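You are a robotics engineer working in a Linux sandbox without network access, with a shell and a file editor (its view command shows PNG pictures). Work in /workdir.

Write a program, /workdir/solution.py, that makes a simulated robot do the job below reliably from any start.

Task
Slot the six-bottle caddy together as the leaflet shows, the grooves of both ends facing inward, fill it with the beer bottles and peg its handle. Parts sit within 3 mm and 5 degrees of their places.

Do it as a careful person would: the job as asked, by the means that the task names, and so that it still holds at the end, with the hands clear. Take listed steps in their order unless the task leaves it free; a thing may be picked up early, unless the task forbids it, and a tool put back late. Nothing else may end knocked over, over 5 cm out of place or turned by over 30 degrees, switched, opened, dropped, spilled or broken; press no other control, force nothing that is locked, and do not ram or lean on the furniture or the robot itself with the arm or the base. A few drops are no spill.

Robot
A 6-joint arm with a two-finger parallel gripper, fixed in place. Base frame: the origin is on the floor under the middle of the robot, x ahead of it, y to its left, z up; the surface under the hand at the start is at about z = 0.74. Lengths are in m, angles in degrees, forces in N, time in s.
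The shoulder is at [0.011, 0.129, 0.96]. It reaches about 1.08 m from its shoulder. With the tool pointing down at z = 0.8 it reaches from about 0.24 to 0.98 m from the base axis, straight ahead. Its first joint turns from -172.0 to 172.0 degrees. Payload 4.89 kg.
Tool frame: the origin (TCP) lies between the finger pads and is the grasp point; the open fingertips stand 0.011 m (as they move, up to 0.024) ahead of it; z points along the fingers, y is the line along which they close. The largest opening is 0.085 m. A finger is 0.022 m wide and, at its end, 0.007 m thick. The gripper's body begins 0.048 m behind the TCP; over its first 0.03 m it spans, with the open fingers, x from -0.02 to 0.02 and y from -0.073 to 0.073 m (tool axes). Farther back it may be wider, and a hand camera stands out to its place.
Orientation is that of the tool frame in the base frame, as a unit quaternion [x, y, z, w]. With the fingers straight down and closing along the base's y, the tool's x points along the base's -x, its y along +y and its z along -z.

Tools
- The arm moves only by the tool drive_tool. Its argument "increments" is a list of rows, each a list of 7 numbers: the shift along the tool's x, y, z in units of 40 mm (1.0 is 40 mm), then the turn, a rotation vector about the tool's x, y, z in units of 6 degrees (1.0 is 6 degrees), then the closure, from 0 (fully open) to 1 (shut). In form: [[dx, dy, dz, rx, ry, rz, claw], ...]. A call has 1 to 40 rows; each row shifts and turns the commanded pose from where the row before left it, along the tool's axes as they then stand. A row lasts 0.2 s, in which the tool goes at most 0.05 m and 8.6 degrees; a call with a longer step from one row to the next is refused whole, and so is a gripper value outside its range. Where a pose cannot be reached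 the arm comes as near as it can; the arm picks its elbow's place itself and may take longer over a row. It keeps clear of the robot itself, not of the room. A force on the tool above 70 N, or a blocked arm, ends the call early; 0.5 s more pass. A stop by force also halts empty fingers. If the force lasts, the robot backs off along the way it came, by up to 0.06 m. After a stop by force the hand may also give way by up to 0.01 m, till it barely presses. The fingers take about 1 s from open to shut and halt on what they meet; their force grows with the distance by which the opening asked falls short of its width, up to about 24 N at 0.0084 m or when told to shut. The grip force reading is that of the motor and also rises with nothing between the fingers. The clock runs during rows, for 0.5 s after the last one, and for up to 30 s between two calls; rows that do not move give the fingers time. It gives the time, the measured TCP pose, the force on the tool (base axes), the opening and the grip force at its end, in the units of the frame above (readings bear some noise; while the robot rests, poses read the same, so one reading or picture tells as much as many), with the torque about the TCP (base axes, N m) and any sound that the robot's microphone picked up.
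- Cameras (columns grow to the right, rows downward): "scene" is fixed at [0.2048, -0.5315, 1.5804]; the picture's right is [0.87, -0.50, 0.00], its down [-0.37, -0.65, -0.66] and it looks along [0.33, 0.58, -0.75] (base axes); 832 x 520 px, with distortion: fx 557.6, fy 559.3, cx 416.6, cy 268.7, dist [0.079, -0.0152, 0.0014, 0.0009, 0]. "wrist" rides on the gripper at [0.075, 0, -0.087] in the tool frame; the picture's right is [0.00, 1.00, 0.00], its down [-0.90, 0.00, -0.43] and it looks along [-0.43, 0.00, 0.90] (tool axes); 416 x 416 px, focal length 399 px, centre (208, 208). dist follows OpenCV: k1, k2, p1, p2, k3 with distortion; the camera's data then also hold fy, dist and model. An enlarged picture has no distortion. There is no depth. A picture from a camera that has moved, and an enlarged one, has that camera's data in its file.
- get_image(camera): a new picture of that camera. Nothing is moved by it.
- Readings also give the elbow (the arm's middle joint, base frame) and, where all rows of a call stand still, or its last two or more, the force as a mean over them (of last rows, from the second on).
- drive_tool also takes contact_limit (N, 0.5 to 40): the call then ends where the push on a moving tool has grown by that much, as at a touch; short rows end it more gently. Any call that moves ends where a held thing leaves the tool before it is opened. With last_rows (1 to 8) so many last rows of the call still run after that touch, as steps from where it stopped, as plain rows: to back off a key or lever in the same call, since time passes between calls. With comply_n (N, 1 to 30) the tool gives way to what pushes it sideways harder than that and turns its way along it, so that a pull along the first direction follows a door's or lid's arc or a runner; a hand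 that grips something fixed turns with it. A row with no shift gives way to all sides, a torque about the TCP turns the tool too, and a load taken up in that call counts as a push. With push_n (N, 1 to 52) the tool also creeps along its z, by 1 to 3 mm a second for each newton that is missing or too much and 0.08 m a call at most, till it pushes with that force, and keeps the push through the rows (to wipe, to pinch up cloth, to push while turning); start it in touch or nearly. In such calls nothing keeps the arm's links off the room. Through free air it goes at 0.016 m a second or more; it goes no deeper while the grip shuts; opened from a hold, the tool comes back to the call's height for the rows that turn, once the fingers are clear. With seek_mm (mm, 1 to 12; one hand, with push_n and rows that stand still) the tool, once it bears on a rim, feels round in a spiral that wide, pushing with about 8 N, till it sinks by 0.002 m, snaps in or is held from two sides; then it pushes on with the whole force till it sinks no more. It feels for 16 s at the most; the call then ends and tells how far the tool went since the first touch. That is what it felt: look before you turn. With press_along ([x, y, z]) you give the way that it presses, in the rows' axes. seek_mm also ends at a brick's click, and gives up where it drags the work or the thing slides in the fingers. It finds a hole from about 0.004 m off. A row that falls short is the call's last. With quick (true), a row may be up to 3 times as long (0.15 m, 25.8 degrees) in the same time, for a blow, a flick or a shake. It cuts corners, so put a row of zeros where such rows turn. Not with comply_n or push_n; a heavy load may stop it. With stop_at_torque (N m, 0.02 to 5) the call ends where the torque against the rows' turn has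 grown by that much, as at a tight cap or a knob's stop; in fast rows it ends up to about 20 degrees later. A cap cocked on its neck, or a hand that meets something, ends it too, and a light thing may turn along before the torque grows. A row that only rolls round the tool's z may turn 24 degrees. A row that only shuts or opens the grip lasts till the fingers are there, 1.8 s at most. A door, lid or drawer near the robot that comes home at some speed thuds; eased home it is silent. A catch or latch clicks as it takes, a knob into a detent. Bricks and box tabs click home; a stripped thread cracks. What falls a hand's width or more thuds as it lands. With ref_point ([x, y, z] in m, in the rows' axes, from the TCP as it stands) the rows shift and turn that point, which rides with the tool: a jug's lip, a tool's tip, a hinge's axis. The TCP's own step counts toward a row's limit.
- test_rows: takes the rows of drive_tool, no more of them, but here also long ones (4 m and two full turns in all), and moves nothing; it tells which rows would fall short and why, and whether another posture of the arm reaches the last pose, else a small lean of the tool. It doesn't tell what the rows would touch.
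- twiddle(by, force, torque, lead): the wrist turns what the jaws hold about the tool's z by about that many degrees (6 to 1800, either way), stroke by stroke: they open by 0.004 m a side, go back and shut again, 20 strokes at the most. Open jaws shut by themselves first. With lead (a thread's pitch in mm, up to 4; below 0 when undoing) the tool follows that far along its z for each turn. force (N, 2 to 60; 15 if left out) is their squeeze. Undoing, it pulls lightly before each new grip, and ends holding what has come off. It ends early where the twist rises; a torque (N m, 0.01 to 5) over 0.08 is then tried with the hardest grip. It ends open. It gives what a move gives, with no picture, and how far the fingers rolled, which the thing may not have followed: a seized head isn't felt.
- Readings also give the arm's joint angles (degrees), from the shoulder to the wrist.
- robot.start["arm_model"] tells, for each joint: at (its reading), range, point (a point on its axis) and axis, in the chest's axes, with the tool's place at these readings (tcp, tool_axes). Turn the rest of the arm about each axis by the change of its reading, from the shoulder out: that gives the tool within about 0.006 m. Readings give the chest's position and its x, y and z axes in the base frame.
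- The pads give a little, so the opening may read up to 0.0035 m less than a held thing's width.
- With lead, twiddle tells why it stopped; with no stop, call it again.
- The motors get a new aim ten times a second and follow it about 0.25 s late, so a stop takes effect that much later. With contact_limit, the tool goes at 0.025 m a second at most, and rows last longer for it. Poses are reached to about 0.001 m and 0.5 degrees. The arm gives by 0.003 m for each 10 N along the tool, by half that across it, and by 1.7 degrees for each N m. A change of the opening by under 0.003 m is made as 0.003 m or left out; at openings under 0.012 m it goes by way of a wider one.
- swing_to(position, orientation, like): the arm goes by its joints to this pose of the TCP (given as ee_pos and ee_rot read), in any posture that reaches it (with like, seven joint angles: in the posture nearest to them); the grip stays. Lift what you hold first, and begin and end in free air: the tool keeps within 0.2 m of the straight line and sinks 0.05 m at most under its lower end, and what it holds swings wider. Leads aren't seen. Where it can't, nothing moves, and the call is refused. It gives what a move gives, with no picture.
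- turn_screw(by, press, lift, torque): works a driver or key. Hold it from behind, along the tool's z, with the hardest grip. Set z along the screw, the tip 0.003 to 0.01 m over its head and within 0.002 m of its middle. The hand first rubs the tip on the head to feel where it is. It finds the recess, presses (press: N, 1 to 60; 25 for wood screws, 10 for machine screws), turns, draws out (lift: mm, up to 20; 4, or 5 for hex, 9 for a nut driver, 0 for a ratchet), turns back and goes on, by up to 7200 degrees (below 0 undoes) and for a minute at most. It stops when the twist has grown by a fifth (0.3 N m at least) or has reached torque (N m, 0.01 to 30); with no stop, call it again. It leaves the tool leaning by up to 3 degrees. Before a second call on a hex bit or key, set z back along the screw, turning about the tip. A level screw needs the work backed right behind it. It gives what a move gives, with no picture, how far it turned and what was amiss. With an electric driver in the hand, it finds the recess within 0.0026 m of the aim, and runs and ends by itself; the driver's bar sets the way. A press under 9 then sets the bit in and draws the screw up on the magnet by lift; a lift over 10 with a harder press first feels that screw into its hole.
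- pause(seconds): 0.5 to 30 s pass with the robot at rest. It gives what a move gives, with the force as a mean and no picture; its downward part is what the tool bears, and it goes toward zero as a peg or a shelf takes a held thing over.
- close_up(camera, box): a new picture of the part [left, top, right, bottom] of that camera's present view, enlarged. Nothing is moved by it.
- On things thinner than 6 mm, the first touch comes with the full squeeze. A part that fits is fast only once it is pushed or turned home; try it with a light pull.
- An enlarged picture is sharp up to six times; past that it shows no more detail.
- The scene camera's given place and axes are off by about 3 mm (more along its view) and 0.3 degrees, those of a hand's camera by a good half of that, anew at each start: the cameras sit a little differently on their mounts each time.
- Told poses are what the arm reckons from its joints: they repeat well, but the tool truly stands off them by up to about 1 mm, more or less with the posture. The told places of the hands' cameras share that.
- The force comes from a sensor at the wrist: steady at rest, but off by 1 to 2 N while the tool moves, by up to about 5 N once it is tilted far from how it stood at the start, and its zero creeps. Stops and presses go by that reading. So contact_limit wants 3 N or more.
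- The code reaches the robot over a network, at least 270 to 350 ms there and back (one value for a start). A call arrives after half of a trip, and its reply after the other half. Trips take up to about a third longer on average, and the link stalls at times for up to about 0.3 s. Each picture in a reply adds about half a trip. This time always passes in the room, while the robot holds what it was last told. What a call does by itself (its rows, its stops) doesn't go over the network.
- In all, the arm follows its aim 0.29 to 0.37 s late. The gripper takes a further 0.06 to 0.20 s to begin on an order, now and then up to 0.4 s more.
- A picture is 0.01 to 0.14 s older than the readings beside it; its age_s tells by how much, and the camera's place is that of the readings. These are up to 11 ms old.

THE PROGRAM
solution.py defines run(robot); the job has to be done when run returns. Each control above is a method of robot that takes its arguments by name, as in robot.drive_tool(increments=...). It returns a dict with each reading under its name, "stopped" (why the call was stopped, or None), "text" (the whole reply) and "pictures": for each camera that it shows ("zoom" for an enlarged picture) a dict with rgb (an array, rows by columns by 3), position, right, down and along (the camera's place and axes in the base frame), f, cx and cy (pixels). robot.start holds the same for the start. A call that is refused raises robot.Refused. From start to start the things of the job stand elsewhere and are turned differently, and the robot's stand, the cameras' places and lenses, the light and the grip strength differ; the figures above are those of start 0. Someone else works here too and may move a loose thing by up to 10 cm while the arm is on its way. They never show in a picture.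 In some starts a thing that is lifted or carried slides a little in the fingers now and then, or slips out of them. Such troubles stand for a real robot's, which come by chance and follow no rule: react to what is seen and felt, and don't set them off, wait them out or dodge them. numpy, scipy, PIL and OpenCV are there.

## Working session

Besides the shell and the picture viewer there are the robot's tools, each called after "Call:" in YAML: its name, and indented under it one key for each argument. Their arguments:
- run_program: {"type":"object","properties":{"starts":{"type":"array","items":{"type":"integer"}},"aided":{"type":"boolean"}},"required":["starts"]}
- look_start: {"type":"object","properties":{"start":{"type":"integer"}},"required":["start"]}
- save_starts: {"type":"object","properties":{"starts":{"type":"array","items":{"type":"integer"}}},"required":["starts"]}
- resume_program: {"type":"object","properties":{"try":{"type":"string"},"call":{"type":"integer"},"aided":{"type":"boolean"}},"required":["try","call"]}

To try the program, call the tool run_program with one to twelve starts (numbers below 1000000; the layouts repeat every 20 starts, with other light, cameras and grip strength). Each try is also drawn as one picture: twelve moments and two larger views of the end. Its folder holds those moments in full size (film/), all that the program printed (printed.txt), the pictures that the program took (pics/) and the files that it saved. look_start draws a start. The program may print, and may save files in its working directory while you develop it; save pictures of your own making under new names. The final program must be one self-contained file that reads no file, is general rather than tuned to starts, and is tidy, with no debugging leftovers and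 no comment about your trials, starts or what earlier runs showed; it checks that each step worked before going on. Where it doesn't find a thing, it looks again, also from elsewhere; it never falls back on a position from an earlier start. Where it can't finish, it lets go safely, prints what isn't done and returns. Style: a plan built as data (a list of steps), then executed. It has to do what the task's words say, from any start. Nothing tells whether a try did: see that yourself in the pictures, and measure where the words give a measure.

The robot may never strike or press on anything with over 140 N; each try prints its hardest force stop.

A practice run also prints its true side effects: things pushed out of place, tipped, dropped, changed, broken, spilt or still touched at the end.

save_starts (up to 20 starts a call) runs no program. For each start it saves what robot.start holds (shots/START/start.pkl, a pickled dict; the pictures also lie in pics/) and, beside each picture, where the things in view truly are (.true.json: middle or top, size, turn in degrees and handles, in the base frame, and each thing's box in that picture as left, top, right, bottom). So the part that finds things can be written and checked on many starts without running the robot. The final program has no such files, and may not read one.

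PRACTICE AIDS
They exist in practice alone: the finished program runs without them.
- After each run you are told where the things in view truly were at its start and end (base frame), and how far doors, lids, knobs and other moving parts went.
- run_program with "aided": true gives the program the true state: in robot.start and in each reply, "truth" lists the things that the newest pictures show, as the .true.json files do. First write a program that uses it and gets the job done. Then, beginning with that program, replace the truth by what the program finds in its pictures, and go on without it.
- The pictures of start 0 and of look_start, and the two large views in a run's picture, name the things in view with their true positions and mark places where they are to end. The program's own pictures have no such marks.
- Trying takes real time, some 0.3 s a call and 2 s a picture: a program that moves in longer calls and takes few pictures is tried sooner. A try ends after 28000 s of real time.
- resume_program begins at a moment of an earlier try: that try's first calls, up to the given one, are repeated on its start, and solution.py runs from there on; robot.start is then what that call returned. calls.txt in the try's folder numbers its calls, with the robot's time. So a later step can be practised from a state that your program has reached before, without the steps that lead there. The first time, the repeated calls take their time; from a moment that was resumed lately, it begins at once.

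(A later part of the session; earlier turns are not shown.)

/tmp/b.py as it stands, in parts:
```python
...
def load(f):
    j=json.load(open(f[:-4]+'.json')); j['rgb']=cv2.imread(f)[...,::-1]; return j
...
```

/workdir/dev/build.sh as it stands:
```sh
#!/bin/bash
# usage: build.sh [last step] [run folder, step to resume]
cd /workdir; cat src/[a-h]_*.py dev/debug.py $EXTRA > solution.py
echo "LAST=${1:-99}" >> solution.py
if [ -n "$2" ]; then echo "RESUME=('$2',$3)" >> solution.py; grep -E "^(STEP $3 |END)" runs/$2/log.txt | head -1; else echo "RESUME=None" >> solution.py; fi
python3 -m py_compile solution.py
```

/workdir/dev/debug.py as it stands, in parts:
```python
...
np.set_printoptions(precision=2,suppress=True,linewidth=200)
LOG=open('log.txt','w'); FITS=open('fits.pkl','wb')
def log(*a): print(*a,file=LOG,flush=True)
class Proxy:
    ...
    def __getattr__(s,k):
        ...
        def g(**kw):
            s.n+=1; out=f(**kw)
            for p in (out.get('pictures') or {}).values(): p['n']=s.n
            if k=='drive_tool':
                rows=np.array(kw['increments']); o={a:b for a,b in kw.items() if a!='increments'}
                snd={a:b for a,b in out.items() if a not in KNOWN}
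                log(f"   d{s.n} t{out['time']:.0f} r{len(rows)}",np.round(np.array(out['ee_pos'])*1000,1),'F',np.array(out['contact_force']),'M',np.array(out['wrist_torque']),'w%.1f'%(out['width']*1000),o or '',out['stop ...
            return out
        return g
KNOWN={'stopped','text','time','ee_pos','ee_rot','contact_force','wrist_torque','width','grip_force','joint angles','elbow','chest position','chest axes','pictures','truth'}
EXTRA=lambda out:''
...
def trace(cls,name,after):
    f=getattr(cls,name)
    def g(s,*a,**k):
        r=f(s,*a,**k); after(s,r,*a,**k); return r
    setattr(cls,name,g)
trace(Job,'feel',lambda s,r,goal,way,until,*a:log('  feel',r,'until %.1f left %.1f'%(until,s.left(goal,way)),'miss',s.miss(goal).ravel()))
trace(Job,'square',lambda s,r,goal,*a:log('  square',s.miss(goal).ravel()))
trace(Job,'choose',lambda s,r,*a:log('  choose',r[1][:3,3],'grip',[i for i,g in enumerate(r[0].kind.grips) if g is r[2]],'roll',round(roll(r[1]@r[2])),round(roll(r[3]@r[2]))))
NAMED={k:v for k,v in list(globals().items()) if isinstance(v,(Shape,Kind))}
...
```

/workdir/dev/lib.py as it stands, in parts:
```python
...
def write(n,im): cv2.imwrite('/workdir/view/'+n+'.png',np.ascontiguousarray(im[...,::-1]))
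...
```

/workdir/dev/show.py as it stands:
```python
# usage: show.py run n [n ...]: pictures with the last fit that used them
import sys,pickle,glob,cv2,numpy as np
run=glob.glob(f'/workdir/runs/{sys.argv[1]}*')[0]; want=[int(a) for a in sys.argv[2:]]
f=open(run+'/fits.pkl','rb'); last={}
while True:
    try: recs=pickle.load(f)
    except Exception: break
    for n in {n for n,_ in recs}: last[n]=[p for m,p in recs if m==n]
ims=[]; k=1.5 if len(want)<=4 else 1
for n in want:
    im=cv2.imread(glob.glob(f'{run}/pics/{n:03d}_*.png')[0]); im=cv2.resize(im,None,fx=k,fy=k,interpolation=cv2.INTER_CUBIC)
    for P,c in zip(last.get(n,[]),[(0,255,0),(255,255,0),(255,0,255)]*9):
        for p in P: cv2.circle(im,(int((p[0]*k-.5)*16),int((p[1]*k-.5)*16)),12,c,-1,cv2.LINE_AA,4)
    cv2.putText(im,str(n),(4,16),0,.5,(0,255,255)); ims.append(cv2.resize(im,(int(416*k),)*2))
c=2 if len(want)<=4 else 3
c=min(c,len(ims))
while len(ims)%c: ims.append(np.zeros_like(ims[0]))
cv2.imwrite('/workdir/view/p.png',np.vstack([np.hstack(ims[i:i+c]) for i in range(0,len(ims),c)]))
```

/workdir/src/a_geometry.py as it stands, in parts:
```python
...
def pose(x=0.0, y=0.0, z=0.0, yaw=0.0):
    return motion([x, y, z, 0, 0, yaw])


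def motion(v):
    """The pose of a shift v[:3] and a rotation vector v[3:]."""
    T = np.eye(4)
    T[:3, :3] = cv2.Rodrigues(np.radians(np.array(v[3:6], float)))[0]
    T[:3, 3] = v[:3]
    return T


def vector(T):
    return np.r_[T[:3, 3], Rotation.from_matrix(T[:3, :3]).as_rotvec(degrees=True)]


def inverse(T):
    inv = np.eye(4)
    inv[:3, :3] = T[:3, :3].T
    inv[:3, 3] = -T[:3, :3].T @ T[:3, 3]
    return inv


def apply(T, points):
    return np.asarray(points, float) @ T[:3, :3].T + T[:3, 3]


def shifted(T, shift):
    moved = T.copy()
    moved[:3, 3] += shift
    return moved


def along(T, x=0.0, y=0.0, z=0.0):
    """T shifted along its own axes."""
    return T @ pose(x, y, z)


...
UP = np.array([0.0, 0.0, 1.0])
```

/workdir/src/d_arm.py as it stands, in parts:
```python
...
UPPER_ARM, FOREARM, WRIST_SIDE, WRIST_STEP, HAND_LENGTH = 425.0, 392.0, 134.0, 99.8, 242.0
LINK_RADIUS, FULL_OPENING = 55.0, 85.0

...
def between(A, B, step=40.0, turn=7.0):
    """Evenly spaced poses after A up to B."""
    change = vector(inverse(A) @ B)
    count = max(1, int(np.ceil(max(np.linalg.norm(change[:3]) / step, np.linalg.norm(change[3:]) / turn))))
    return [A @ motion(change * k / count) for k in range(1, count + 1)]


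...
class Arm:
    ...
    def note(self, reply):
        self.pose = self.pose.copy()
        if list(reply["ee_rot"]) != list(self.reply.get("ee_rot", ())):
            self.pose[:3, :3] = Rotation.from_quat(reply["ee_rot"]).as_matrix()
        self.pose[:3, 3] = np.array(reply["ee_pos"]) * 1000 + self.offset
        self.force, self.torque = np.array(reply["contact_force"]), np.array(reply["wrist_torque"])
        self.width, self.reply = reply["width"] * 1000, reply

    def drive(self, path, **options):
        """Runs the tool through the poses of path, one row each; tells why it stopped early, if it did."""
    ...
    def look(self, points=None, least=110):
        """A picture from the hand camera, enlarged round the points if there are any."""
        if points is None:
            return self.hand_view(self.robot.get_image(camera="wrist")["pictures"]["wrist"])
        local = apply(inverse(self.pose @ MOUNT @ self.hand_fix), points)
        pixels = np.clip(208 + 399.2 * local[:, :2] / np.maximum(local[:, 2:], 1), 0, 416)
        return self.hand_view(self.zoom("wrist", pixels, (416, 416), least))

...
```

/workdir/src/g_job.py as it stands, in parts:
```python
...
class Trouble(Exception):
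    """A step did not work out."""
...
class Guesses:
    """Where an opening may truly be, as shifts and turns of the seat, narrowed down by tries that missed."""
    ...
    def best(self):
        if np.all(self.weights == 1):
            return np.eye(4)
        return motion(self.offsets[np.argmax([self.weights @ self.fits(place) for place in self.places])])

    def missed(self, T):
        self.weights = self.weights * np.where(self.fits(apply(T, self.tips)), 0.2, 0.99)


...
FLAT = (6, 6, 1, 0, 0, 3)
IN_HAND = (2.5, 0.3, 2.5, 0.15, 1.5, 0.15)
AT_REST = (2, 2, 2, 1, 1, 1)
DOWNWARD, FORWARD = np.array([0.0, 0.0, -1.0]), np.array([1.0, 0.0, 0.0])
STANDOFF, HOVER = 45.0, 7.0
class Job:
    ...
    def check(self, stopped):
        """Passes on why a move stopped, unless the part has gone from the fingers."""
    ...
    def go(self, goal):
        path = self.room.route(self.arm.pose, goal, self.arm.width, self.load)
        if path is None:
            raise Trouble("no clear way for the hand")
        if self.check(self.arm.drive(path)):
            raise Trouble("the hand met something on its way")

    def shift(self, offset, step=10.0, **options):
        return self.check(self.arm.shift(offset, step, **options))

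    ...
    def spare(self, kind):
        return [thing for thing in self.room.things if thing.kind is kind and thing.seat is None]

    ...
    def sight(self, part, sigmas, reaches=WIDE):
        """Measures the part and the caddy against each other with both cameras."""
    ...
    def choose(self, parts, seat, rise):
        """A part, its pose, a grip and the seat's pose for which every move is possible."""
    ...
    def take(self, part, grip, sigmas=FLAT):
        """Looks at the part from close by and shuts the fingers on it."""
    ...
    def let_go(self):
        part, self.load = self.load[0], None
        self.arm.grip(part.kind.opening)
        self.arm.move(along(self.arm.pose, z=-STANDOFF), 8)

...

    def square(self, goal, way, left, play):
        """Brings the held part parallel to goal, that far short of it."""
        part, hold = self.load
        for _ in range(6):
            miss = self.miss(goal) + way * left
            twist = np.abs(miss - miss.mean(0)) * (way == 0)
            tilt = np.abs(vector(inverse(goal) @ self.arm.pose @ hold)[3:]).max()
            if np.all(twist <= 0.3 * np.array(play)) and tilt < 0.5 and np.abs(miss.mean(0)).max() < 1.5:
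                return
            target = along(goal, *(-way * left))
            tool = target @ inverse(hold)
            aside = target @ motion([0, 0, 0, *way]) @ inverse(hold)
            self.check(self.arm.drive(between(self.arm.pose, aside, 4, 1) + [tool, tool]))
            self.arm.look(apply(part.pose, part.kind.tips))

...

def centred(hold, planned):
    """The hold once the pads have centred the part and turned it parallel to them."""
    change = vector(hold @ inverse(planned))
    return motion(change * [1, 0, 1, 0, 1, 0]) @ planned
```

```bash
cd /workdir && grep "^   d" runs/013_start0/log.txt | tail -16 | cut -c1-260;  grep -E "^   d(3[2-9]|4[0-9]) " runs/013_start0/log.txt | cut -c1-200; python3 dev/show.py 013 30 31 88 96 97 6
```

```text
   d91 t211 r1 [585.1 423.7 787.2] F [ 0.7 -0.8  1. ] M [0.1  0.1  0.01] w6.1   {'mean force': [0.83, -0.55, 0.52], "joints allow a turn about the tool's z of": [140.0, -200.0]} 
   d92 t213 r4 [585.1 423.9 803.6] F [ 1.2 -0.8 -0.6] M [ 0.11  0.15 -0.01] w6.1   {"joints allow a turn about the tool's z of": [140.0, -200.0]} 
   d93 t222 r40 [632.7  12.7 895.5] F [-0.3 -0.4 -0.1] M [ 0.04 -0.05  0.01] w6.1   {"joints allow a turn about the tool's z of": [210.0, -130.0]} 
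   d94 t223 r1 [632.6  12.8 895.6] F [-0.1 -0.3 -0.1] M [ 0.03 -0.04  0.01] w6.1   {'mean force': [0.09, -0.51, -0.08], "joints allow a turn about the tool's z of": [210.0, -130.0]} 
   d95 t224 r1 [632.7  12.9 892.4] F [ 0.7 -0.7  0.3] M [0.08 0.08 0.01] w6.1 {'contact_limit': 4}  {"joints allow a turn about the tool's z of": [210.0, -130.0]} 
   d98 t228 r4 [633.9  13.3 893.4] F [ 0.6 -0.7  0.2] M [0.06 0.07 0.  ] w6.1   {"joints allow a turn about the tool's z of": [210.0, -130.0]} 
   d100 t229 r1 [634.   13.5 892.2] F [ 0.5 -0.5  0.1] M [0.04 0.05 0.02] w6.1   {"joints allow a turn about the tool's z of": [210.0, -130.0]} 
   d101 t230 r1 [634.   13.4 890.1] F [ 0.5 -0.1  0.3] M [-0.01  0.06  0.01] w6.1   {"joints allow a turn about the tool's z of": [210.0, -130.0]} 
   d102 t232 r1 [634.1  13.3 889. ] F [ 0.6 -0.4  0.5] M [0.03 0.07 0.01] w6.1   {"joints allow a turn about the tool's z of": [210.0, -130.0]} 
   d103 t233 r1 [633.3  12.5 888.2] F [ 0.7 -0.7 -0.2] M [0.08 0.09 0.01] w6.1   {"joints allow a turn about the tool's z of": [210.0, -130.0]} 
   d104 t234 r1 [633.1  13.9 887. ] F [0.2 0.1 0. ] M [-0.04  0.03  0.02] w6.1   {"joints allow a turn about the tool's z of": [210.0, -130.0]} 
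   d105 t235 r1 [633.8  13.3 885.7] F [0.2 0.3 0.3] M [-0.06  0.02  0.01] w6.1   {"joints allow a turn about the tool's z of": [210.0, -130.0]} 
   d106 t236 r1 [633.8  13.4 884.4] F [0.4 0.2 0.4] M [-0.04  0.04  0.02] w6.1   {"joints allow a turn about the tool's z of": [210.0, -130.0]} 
   d107 t238 r1 [633.8  13.3 882.5] F [ 0.6 -0.4  1.2] M [ 0.11 -0.02  0.03] w6.1   {"joints allow a turn about the tool's z of": [210.0, -130.0]} 
   d108 t239 r1 [633.8  13.3 882.1] F [ 0.3 -0.8  2.1] M [ 0.2  -0.11  0.  ] w6.1   {"joints allow a turn about the tool's z of": [210.0, -130.0]} 
   d109 t243 r21 [633.2  13.1 813.4] F [ 0.6 -0.7  0.2] M [0.08 0.07 0.  ] w6.1 {'contact_limit': 4} stopped in row 19: the force on the tool changed by as much as was asked; the commanded pose now lies on the row's line, as far along as the tool got {"joints 
   d32 t109 r1 [717.5 130.8 962.8] F [ 0.5 -0.2 -0.7] M [ 0.02  0.06 -0.01] w12.0   {"joints allow a turn about the tool's z of": [110.0, -230.0]} 
   d33 t110 r1 [718.8 130.4 961.3] F [ 0.4 -0.6 -0.5] M [0.07 0.06 0.01] w12.0   {"joints allow a turn about the tool's z of": [110.0, -230.0]} 
   d34 t111 r1 [717.6 131.1 960.5] F [ 1.3 -0.4 -1.2] M [0.05 0.18 0.01] w12.0   {"joints allow a turn about the tool's z of": [110.0, -230.0]} 
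   d35 t112 r1 [717.5 131.1 958.5] F [ 0.6 -0.7 -1.1] M [0.09 0.08 0.01] w12.0   {"joints allow a turn about the tool's z of": [110.0, -230.0]} 
   d36 t113 r1 [717.6 131.1 957.8] F [ 0.4 -0.3 -1.2] M [0.03 0.05 0.  ] w12.0   {"joints allow a turn about the tool's z of": [110.0, -230.0]} 
   d37 t115 r1 [717.7 131.1 955.8] F [ 0.5 -0.8 -0.9] M [0.11 0.07 0.  ] w12.0   {"joints allow a turn about the tool's z of": [110.0, -230.0]} 
   d38 t116 r1 [717.9 131.1 955.3] F [ 0.7 -0.2 -0.7] M [0.05 0.03 0.01] w12.0   {"joints allow a turn about the tool's z of": [110.0, -230.0]} 
   d39 t117 r1 [717.7 130.4 953.6] F [ 0.4 -0.1 -0.7] M [0.02 0.02 0.  ] w12.0   {"joints allow a turn about the tool's z of": [110.0, -230.0]} 
   d40 t118 r3 [718.  130.6 945.4] F [ 0.5 -0.9 -0.8] M [ 0.1   0.04 -0.01] w12.0 {'contact_limit': 4}  {"joints allow a turn about the tool's z of": [110.0, -230.0]} 
   d41 t120 r1 [717.9 130.4 944.5] F [ 0.6 -0.9 -1.1] M [ 0.11  0.06 -0.01] w12.0   {"joints allow a turn about the tool's z of": [110.0, -230.0]} 
   d42 t121 r1 [717.8 130.7 942.7] F [ 0.2 -0.5 -1.1] M [0.05 0.02 0.  ] w12.0   {"joints allow a turn about the tool's z of": [110.0, -230.0]} 
   d43 t122 r1 [718.  130.6 941.6] F [ 0.1 -0.1 -1. ] M [0.08 0.01 0.01] w12.0   {"joints allow a turn about the tool's z of": [110.0, -230.0]} 
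   d44 t123 r1 [718.  130.7 941.6] F [0.2 0.3 2.1] M [0.01 0.07 0.01] w12.0   {"joints allow a turn about the tool's z of": [110.0, -230.0]} 
   d45 t124 r1 [718.  130.7 941.6] F [0.3 0.  4.1] M [0.   0.09 0.  ] w12.0   {"joints allow a turn about the tool's z of": [110.0, -230.0]} 
   d46 t126 r1 [718.1 130.7 941.5] F [0.  0.4 6.5] M [-0.04  0.13 -0.01] w12.0   {"joints allow a turn about the tool's z of": [110.0, -230.0]} 
   d47 t127 r1 [718.2 130.8 941.5] F [0.  0.2 8.5] M [ 0.03  0.16 -0.01] w12.0   {"joints allow a turn about the tool's z of": [110.0, -230.0]} 
   d48 t128 r1 [718.5 130.9 941.5] F [-0.5  0.6 12.6] M [0.02 0.15 0.01] w12.0   {"joints allow a turn about the tool's z of": [110.0, -230.0]} 
   d49 t130 r1 [718.5 131.  941.5] F [ 0.5 -0.2  0.1] M [0.02 0.05 0.  ] w33.6   {'mean force': [0.67, -0.29, 0.0], "joints allow a turn about the tool's z of": [110.0, -230.0]} Traceback (most recent call last):
  File "/workdir/dev/show.py", line 11, in <module>
    im=cv2.imread(glob.glob(f'{run}/pics/{n:03d}_*.png')[0]); im=cv2.resize(im,None,fx=k,fy=k,interpolation=cv2.INTER_CUBIC)
                  ~~~~~~~~~~~~~~~~~~~~~~~~~~~~~~~~~~~~~~^^^
IndexError: list index out of range
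```

View /workdir/view/p.png

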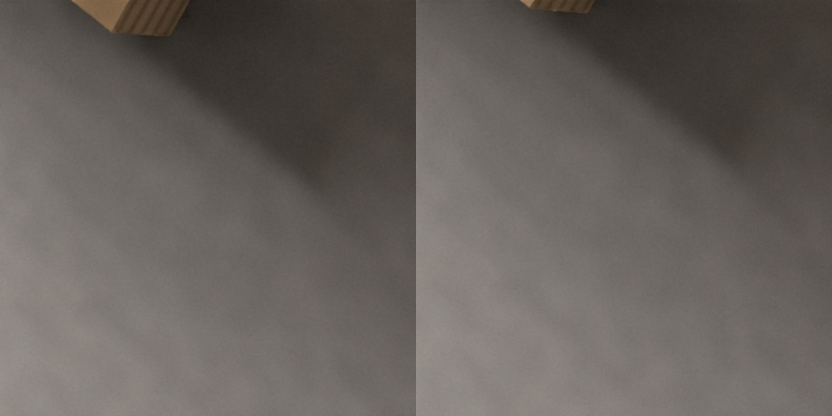

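```bash
cd /workdir && ls runs/013_start0/pics | grep png | tr '\n' ' '; head -24 runs/013_start0/calls.txt | tr '\n' ';'; du -sh runs/013_start0; df -h /workdir | tail -1
```

```text
000_scene.png 000_wrist.png 002_wrist.png 005_wrist.png 007_wrist.png 011_zoom.png 014_zoom.png 016_zoom.png 019_zoom.png 021_zoom.png 024_zoom.png 027_zoom.png 031_wrist.png 033_wrist.png 040_wrist.png 041_zoom.png 065_wrist.png 066_zoom.png 069_wrist.png 071_wrist.png 079_wrist.png 081_zoom.png 083_zoom.png 103_wrist.png 104_zoom.png 110_wrist.png 112_wrist.png 119_wrist.png 120_zoom.png 122_zoom.png 1 3.8 s drive_tool;2 4.2 s get_image;3 9.1 s drive_tool;4 9.5 s get_image;5 13.8 s drive_tool;6 14.2 s get_image;7 50.5 s drive_tool;8 50.9 s close_up;9 56.4 s drive_tool;10 56.8 s close_up;11 59.7 s drive_tool;12 60.0 s close_up;13 65.4 s drive_tool;14 65.8 s close_up;15 70.3 s drive_tool;16 70.7 s close_up;17 73.7 s drive_tool;18 74.0 s close_up;19 80.3 s drive_tool;20 80.7 s close_up;21 83.1 s drive_tool;22 88.4 s drive_tool;23 88.8 s get_image;24 91.8 s drive_tool;21M	runs/013_start0
/dev/vda        252G  2.0G   80G   3% /
```

```bash
cd /workdir && python3 - <<'E'
s=open('src/d_arm.py').read()
s=s.replace('''        self.force, self.torque = np.array(reply["contact_force"]), np.array(reply["wrist_torque"])
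''','''        self.force = np.array(reply["contact_force"])
        self.torque = reply["wrist_torque"] + np.cross(self.pose[:3, 2] * SENSOR_BACK / 1000, self.force)
''').replace("LINK_RADIUS, FULL_OPENING = 55.0, 85.0","LINK_RADIUS, FULL_OPENING, SENSOR_BACK = 55.0, 85.0, 142.0")
open('src/d_arm.py','w').write(s)
s=open('src/g_job.py').read()
s=s.replace("IN_HAND = (2.5, 0.3, 2.5, 0.15, 1.5, 0.15)","IN_HAND = (2.5, 1, 2.5, 0.3, 1.5, 0.3)")
a=s.index("    def square("); b=s.index("def centred(")
s=s[:a]+'''    def align(self, goal, way, left, play):
        """Brings the held part in line with goal, that far short of it.

        The arm leaves out small steps, so each correction goes by way of a larger one.
        """
        arm, (part, hold), sideways = self.arm, self.load, way == 0
        target, allowed = along(goal, *(-way * left)), np.maximum(0.35 * np.array(play), 0.18)[sideways]
        for attempt in range(9):
            miss = self.miss(goal) + way * left
            twist = (miss - miss.mean(0))[:, sideways]
            tilt = np.abs(vector(inverse(goal) @ arm.pose @ hold)[3:]).max()
            if tilt > 0.45 or np.any(np.abs(twist) > allowed):
                tool, aside = (target @ motion([0, 0, 0, *turn]) @ inverse(hold) for turn in (0 * way, way))
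                self.check(arm.drive(between(arm.pose, aside, 4, 1) + [tool, tool]))
                arm.look(apply(part.pose, part.kind.tips))
            elif np.any(np.abs(miss[:, sideways]) > allowed * (1.3 + 0.1 * attempt)) or abs(miss.mean(0) @ way) > 2:
                tool = shifted(arm.pose, -0.85 * goal[:3, :3] @ miss.mean(0))
                aside = shifted(tool, goal[:3, :3] @ (1.5 * sideways - 2 * way))
                self.check(arm.drive(between(arm.pose, aside, 4) + [aside, tool, tool]))
            else:
                return

    def feel(self, goal, way, level):
        """Steps past an edge that is met that far from goal; False where the part bears on it."""
        arm, direction = self.arm, goal[:3, :3] @ way
        force, torque = arm.force, arm.torque
        for left in (level - 0.5, level - 3.5):
            self.shift(direction * max(1.5, self.left(goal, way) - left), 2)
            if (force - arm.force) @ direction > 2.5 or abs((arm.torque - torque) @ arm.pose[:3, 1]) > 0.1:
                return False
        return True

    def thread(self, seat, way, level, play):
        """Gets the held part past an edge that it meets that far from its seat; gives the seat as felt."""
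        part = self.load[0]
        guesses = Guesses(part.kind.tips, way, play)
        for _ in range(14):
            self.sight(part, IN_HAND)
            aim = self.floor.pose @ seat
            goal = aim @ guesses.best()
            self.align(goal, way, level + HOVER, play)
            tried = inverse(aim) @ self.arm.pose @ self.load[1]
            if self.feel(goal, way, level):
                return inverse(self.floor.pose) @ goal
            guesses.missed(tried)
            self.shift(goal[:3, :3] @ way * (self.left(goal, way) - level - HOVER), 3)
        raise Trouble(f"the {part.kind.name} does not go in")

    def advance(self, seat, way, left, limit=4.0):
        """Moves the held part straight on till it is that far from its seat or meets something; tells how far it is."""
        goal, start = self.floor.pose @ seat, self.arm.pose
        now = self.left(goal, way)
        marks = np.r_[np.linspace(now, max(left, 3), int(abs(now - max(left, 3)) / 4) + 2)[1:], np.arange(1.5, left, -1.5)]
        if now > left + 1:
            self.check(self.arm.drive([shifted(start, goal[:3, :3] @ way * (now - mark)) for mark in marks],
                                      contact_limit=limit))
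        return self.left(goal, way)

    def place(self, kind, seat, gates):
        """Takes a part of that kind and lowers it to its seat on the caddy."""
        rise = gates[0][0] + HOVER
        parts = sorted(self.spare(kind), key=lambda part: -np.linalg.norm(part.pose[:2, 3]))
        part, start, grip, end = self.choose(parts, self.floor.pose @ seat, rise + 2)
        part.pose, seat = start, inverse(self.floor.pose) @ end
        self.take(part, grip)
        self.shift(UP * kind.lift, 4)
        self.go(shifted(self.floor.pose @ seat, UP * (rise + 2)) @ inverse(self.load[1]))
        felt = seat
        for level, play in gates:
            if level < rise - HOVER and self.advance(felt, DOWNWARD, level + HOVER) > level + HOVER + 2:
                raise Trouble(f"the {kind.name} caught on its way down")
            felt = self.thread(seat, DOWNWARD, level, play)
        if self.advance(felt, DOWNWARD, -8, kind.push) > 2.5:
            raise Trouble(f"the {kind.name} caught on its way down")
        self.let_go()
        part.pose = shifted(part.pose, UP * ((self.floor.pose @ seat)[2, 3] - part.pose[2, 3]))
        self.sight(part, AT_REST if len(kind.turns) < 3 else (*AT_REST[:5], 0))
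        part.seat = seat


'''+s[b:]
open('src/g_job.py','w').write(s)
s=open('dev/debug.py').read()
s=s.replace("p['n']=s.n","p['n']=s.n; ORDER.write(f'{s.n}\\n'); ORDER.flush()").replace("FITS=open(","ORDER=open('order.txt','w'); FITS=open(")
s=s.replace("'truth'}","""'truth','mean force',"joints allow a turn about the tool's z of"}""").replace("out['stopped'] or ''","(out['stopped'] or '')[:60]")
s=s.replace("np.array(out['wrist_torque'])","np.array(out['wrist_torque'])+np.cross(Rotation.from_quat(out['ee_rot']).as_matrix()[:,2]*.142,out['contact_force'])")
a=s.index("trace(Job,'feel'"); b=s.index("trace(Job,'choose'")
s=s[:a]+'''trace(Job,'feel',lambda s,r,goal,way,level,*a:log('  feel',r,'level %.1f left %.1f'%(level,s.left(goal,way)),'miss',s.miss(goal).ravel()))
trace(Job,'align',lambda s,r,goal,*a:log('  align',s.arm.robot.n,s.miss(goal).ravel()))
trace(Job,'advance',lambda s,r,seat,way,left,*a:log('  advance %.1f -> %.1f'%(left,r)))
'''+s[b:]
open('dev/debug.py','w').write(s)
s=open('dev/show.py').read()
s=s.replace("ims=[];","order=[int(l) for l in open(run+'/order.txt')]; files=dict(zip(order[::-1],sorted(glob.glob(run+'/pics/*.png'),key=lambda f:int(f.split('/')[-1].split('_')[0]))[::-1]))\nims=[];").replace("glob.glob(f'{run}/pics/{n:03d}_*.png')[0]","files[n]")
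open('dev/show.py','w').write(s)
E
dev/build.sh 99 013_start0 3
```

```text
STEP 3 maple slat call 84 real 161
```

Call:
resume_program:
  try: "013_start0"
  call: 84

```text
start 0: the program ran to its end; ended at 281 s after 49 calls; force stops 0; side effects: caddy slat0 is still touched; picture: runs/014_start0/film.png
truly, at the start (base frame, m): caddy floor middle [0.628, 0.085, 0.749], turned -153.0 degrees; caddy end middle [0.632, 0.508, 0.854], turned -90.0 degrees; handle peg middle [0.591, -0.368, 0.762], turned 30.0 degrees; caddy end middle [0.632, -0.336, 0.854], turned 90.0 degrees; maple slat middle [0.614, 0.424, 0.765], turned 0.0 degrees; maple slat middle [0.614, 0.322, 0.765], turned 0.0 degrees; red slat middle [0.614, 0.458, 0.765], turned 0.0 degrees; red slat middle [0.614, 0.356, 0.765], turned 0.0 degrees; maple slat middle [0.614, 0.288, 0.765], turned 0.0 degrees; maple slat middle [0.614, 0.39, 0.765], turned 0.0 degrees; long divider middle [0.435, 0.39, 0.784], turned -90.0 degrees; short divider middle [0.479, 0.463, 0.781], turned -90.0 degrees; short divider middle [0.479, 0.317, 0.781], turned -90.0 degrees; small beer bottle middle [0.472, -0.192, 0.837], turned -150.0 degrees; small beer bottle middle [0.572, -0.192, 0.837], turned -125.0 degrees; small beer bottle middle [0.672, -0.192, 0.837], turned -100.0 degrees
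truly, at the end (base frame, m): caddy floor middle [0.628, 0.085, 0.749], turned -153.0 degrees; caddy end middle [0.721, 0.132, 0.852], turned -153.0 degrees; handle peg middle [0.591, -0.368, 0.762], turned 30.0 degrees; caddy end middle [0.537, 0.038, 0.852], turned 27.0 degrees; maple slat middle [0.66, 0.028, 0.802], turned 27.0 degrees; maple slat middle [0.614, 0.322, 0.765], turned 0.0 degrees; red slat middle [0.614, 0.458, 0.765], turned 0.0 degrees; maple slat middle [0.614, 0.288, 0.765], turned 0.0 degrees; long divider middle [0.435, 0.39, 0.784], turned -90.0 degrees; short divider middle [0.479, 0.463, 0.781], turned -90.0 degrees; short divider middle [0.479, 0.317, 0.781], turned -90.0 degrees; small beer bottle middle [0.472, -0.192, 0.837], turned -150.0 degrees; small beer bottle middle [0.572, -0.192, 0.837], turned -125.0 degrees; small beer bottle middle [0.672, -0.192, 0.837], turned -100.0 degrees; small beer bottle middle [0.472, -0.268, 0.837], turned -75.0 degrees; small beer bottle middle [0.572, -0.268, 0.837], turned -50.0 degrees
step 3 maple slat Trouble('the maple slat caught on its way down')
```

```bash
cd /workdir; grep -E "STEP|END|feel|placed|advance|Error|Trouble" runs/014_start0/log.txt | cut -c1-150 | head -90
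```

```text
STEP 3 maple slat call 84 real 0
  feel False level 90.0 left 87.7 miss [-0.1   0.12 87.31 -0.09 -0.05 88.03]
  feel False level 90.0 left 88.6 miss [ 0.43 -0.73 88.72  0.45 -1.   88.52]
  feel False level 90.0 left 87.4 miss [ 0.58  0.4  86.78  0.61  0.29 88.09]
  feel True level 90.0 left 87.1 miss [-0.15  0.63 86.5  -0.11  0.41 87.61]
  advance -8.0 -> 18.6
    raise Trouble(f"the {kind.name} caught on its way down")
<run_path>.Trouble: the maple slat caught on its way down
```

```bash
cd /workdir && sed -n '7,90p' runs/014_start0/log.txt | cut -c1-190 | grep -v align; python3 dev/show.py 014 96 97
```

```text
   d89 t209 r9 [583.6 424.3 787.8] F [0.1 0.2 0.6] M [-0.01 -0.02  0.  ] w21.6 {'contact_limit': 6}   
  fit [90] [-0.04  0.22 -0.06  0.    0.    0.04] sup [0.95] [96] 0.0s
   d91 t211 r1 [583.7 424.3 788.1] F [-0.3 -0.7  0.2] M [-0.03 -0.03 -0.  ] w6.1    
   d92 t213 r4 [583.8 424.3 803.9] F [ 0.4 -0.7 -0.4] M [-0.01 -0.01 -0.  ] w6.1    
   d93 t222 r40 [634.5  14.  912.9] F [ 0.3 -0.6  0.5] M [-0.02 -0.01  0.01] w6.1    
   d94 t223 r3 [634.8  14.2 896. ] F [-0.3 -0.1  0.3] M [-0.01 -0.01  0.02] w6.1    
  fit [95, 96] [ 0.26  0.47 -0.12 -0.    0.   -0.03] [-0.03  0.65 -0.31  0.01  0.09 -0.03] [-0.12 -0.38 -0.03 -0.04 -0.01  0.02] sup [0.96 0.92 0.99 0.7 ] [131  72 323  34] 0.3s
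   d97 t227 r4 [633.   13.  892.9] F [ 0.6 -0.4 -0.2] M [-0.01 -0.01 -0.  ] w6.1    
   d99 t229 r4 [632.9  12.8 892.8] F [ 0.8 -0.7 -0.3] M [-0.01 -0.   -0.  ] w6.1    
   d100 t231 r4 [632.6  12.8 886.1] F [ 0.4 -0.4  0.2] M [ 0.   -0.01  0.02] w6.1    
   d101 t232 r2 [632.6  12.7 883.8] F [ 0.  -1.   1.6] M [ 0.12 -0.15 -0.  ] w6.1    
  feel False level 90.0 left 87.7 miss [-0.1   0.12 87.31 -0.09 -0.05 88.03]
   d102 t234 r4 [632.9  12.7 892.4] F [ 0.6 -0.2 -1.5] M [-0.02 -0.02 -0.01] w6.1    
  fit [103, 104] [-0.11 -0.05 -0.08 -0.    0.   -0.02] [-0.05 -0.04  0.19  0.   -0.12  0.  ] [ 0.08  0.01  0.14 -0.02  0.    0.02] sup [0.97 0.91 0.98 0.72] [135  72 292  32] 0.3s
   d105 t237 r4 [632.7  12.5 893.3] F [0.3 0.2 0.1] M [-0.02  0.01 -0.  ] w6.1    
   d106 t239 r4 [632.8  12.7 893.4] F [ 0.2 -0.5 -0.2] M [-0.03  0.   -0.  ] w6.1    
   d107 t241 r4 [632.6  12.  893.3] F [ 0.4 -0.3 -0.2] M [-0.02  0.   -0.  ] w6.1    
   d108 t243 r4 [633.1  11.7 886.2] F [ 0.1 -0.5 -0.5] M [-0.03 -0.01  0.  ] w6.1    
   d109 t244 r2 [633.6  11.8 885. ] F [-0.7 -0.4  4.3] M [ 0.08  0.07 -0.03] w6.1    
  feel False level 90.0 left 88.6 miss [ 0.43 -0.73 88.72  0.45 -1.   88.52]
   d110 t246 r3 [633.6  11.8 891.3] F [-0.3 -0.4 -0.9] M [-0.02 -0.02 -0.01] w6.1    
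  fit [111, 112] [ 0.03  0.29 -0.02  0.    0.    0.02] [-0.01 -0.    0.12  0.   -0.04  0.01] [-0.04 -0.3   0.03 -0.01  0.   -0.  ] sup [0.97 0.93 0.98 0.72] [134  70 286  32] 0.3s
   d113 t249 r5 [632.9  13.3 892.9] F [ 0.9 -0.4 -0.3] M [-0.01  0.   -0.  ] w6.1    
   d114 t251 r4 [632.6  13.4 885.8] F [ 1.1 -0.5  0.7] M [-0.01 -0.01 -0.01] w6.1    
   d115 t252 r2 [632.8  13.7 883.7] F [ 0.7 -1.   1.6] M [ 0.08 -0.18  0.01] w6.1    
  feel False level 90.0 left 87.4 miss [ 0.58  0.4  86.78  0.61  0.29 88.09]
   d116 t254 r4 [632.5  13.5 893.1] F [ 0.7 -0.2 -0.4] M [-0.02 -0.01 -0.02] w6.1    
  fit [117, 118] [ 0.05 -0.13 -0.03  0.    0.   -0.  ] [-0.07  0.02  0.09  0.01  0.08 -0.02] [-0.08  0.11  0.07 -0.01  0.   -0.  ] sup [0.97 0.92 0.99 0.71] [144  71 299  32] 0.3s
   d119 t257 r4 [632.3  13.3 893.7] F [ 0.6 -0.2  0. ] M [-0.01 -0.02 -0.01] w6.1    
   d121 t259 r4 [632.6  13.4 893.8] F [ 0.8 -1.  -0.7] M [-0.01 -0.02 -0.01] w6.1    
   d123 t261 r3 [632.6  13.6 893.6] F [ 0.6 -0.3 -1.1] M [-0.   -0.01 -0.  ] w6.1    
   d125 t264 r4 [633.3  13.1 893.4] F [-0.2 -1.2 -0.9] M [-0.01 -0.   -0.01] w6.1    
   d126 t266 r4 [631.9  13.  893.5] F [ 0.6 -0.7  0.6] M [-0.01 -0.02 -0.01] w6.1    
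   d127 t267 r4 [633.2  13.1 893.2] F [ 0.2 -0.5 -0.2] M [-0.01  0.   -0.  ] w6.1    
   d128 t269 r4 [632.1  13.5 894.3] F [ 0.7 -0.5  0.5] M [-0.02 -0.02 -0.  ] w6.1    
   d129 t271 r4 [632.9  12.9 893.1] F [ 0.3 -0.7 -0.3] M [-0.04 -0.    0.01] w6.1    
   d130 t272 r4 [632.2  13.6 894.4] F [ 0.6 -0.3 -0.9] M [-0.01 -0.02 -0.02] w6.1    
   d131 t274 r5 [632.5  13.2 885.4] F [ 0.1 -0.9  0.4] M [-0.02 -0.    0.  ] w6.1    
   d132 t276 r2 [632.   13.6 883.5] F [ 1.1 -0.9 -0.4] M [-0.11 -0.07  0.05] w6.1    
  feel True level 90.0 left 87.1 miss [-0.15  0.63 86.5  -0.11  0.41 87.61]
   d133 t281 r29 [633.4  14.  815.1] F [ 1.3 -0.4 -0.6] M [-0.07  0.02 -0.03] w6.1 {'contact_limit': 5} stopped in row 20: the force on the tool changed by as much  {'stopped in row 20': "th
  advance -8.0 -> 18.6
FAILED Traceback (most recent call last):
  File "solution.py", line 1197, in run
    try: action(job,*args)
         ~~~~~~^^^^^^^^^^^
  File "solution.py", line 1098, in place
    raise Trouble(f"the {kind.name} caught on its way down")
<run_path>.Trouble: the maple slat caught on its way down
Traceback (most recent call last):
  File "/workdir/dev/show.py", line 12, in <module>
    im=cv2.imread(files[n]); im=cv2.resize(im,None,fx=k,fy=k,interpolation=cv2.INTER_CUBIC)
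                  ~~~~~^^^
KeyError: 97
```

View /workdir/runs/014_start0/film.png

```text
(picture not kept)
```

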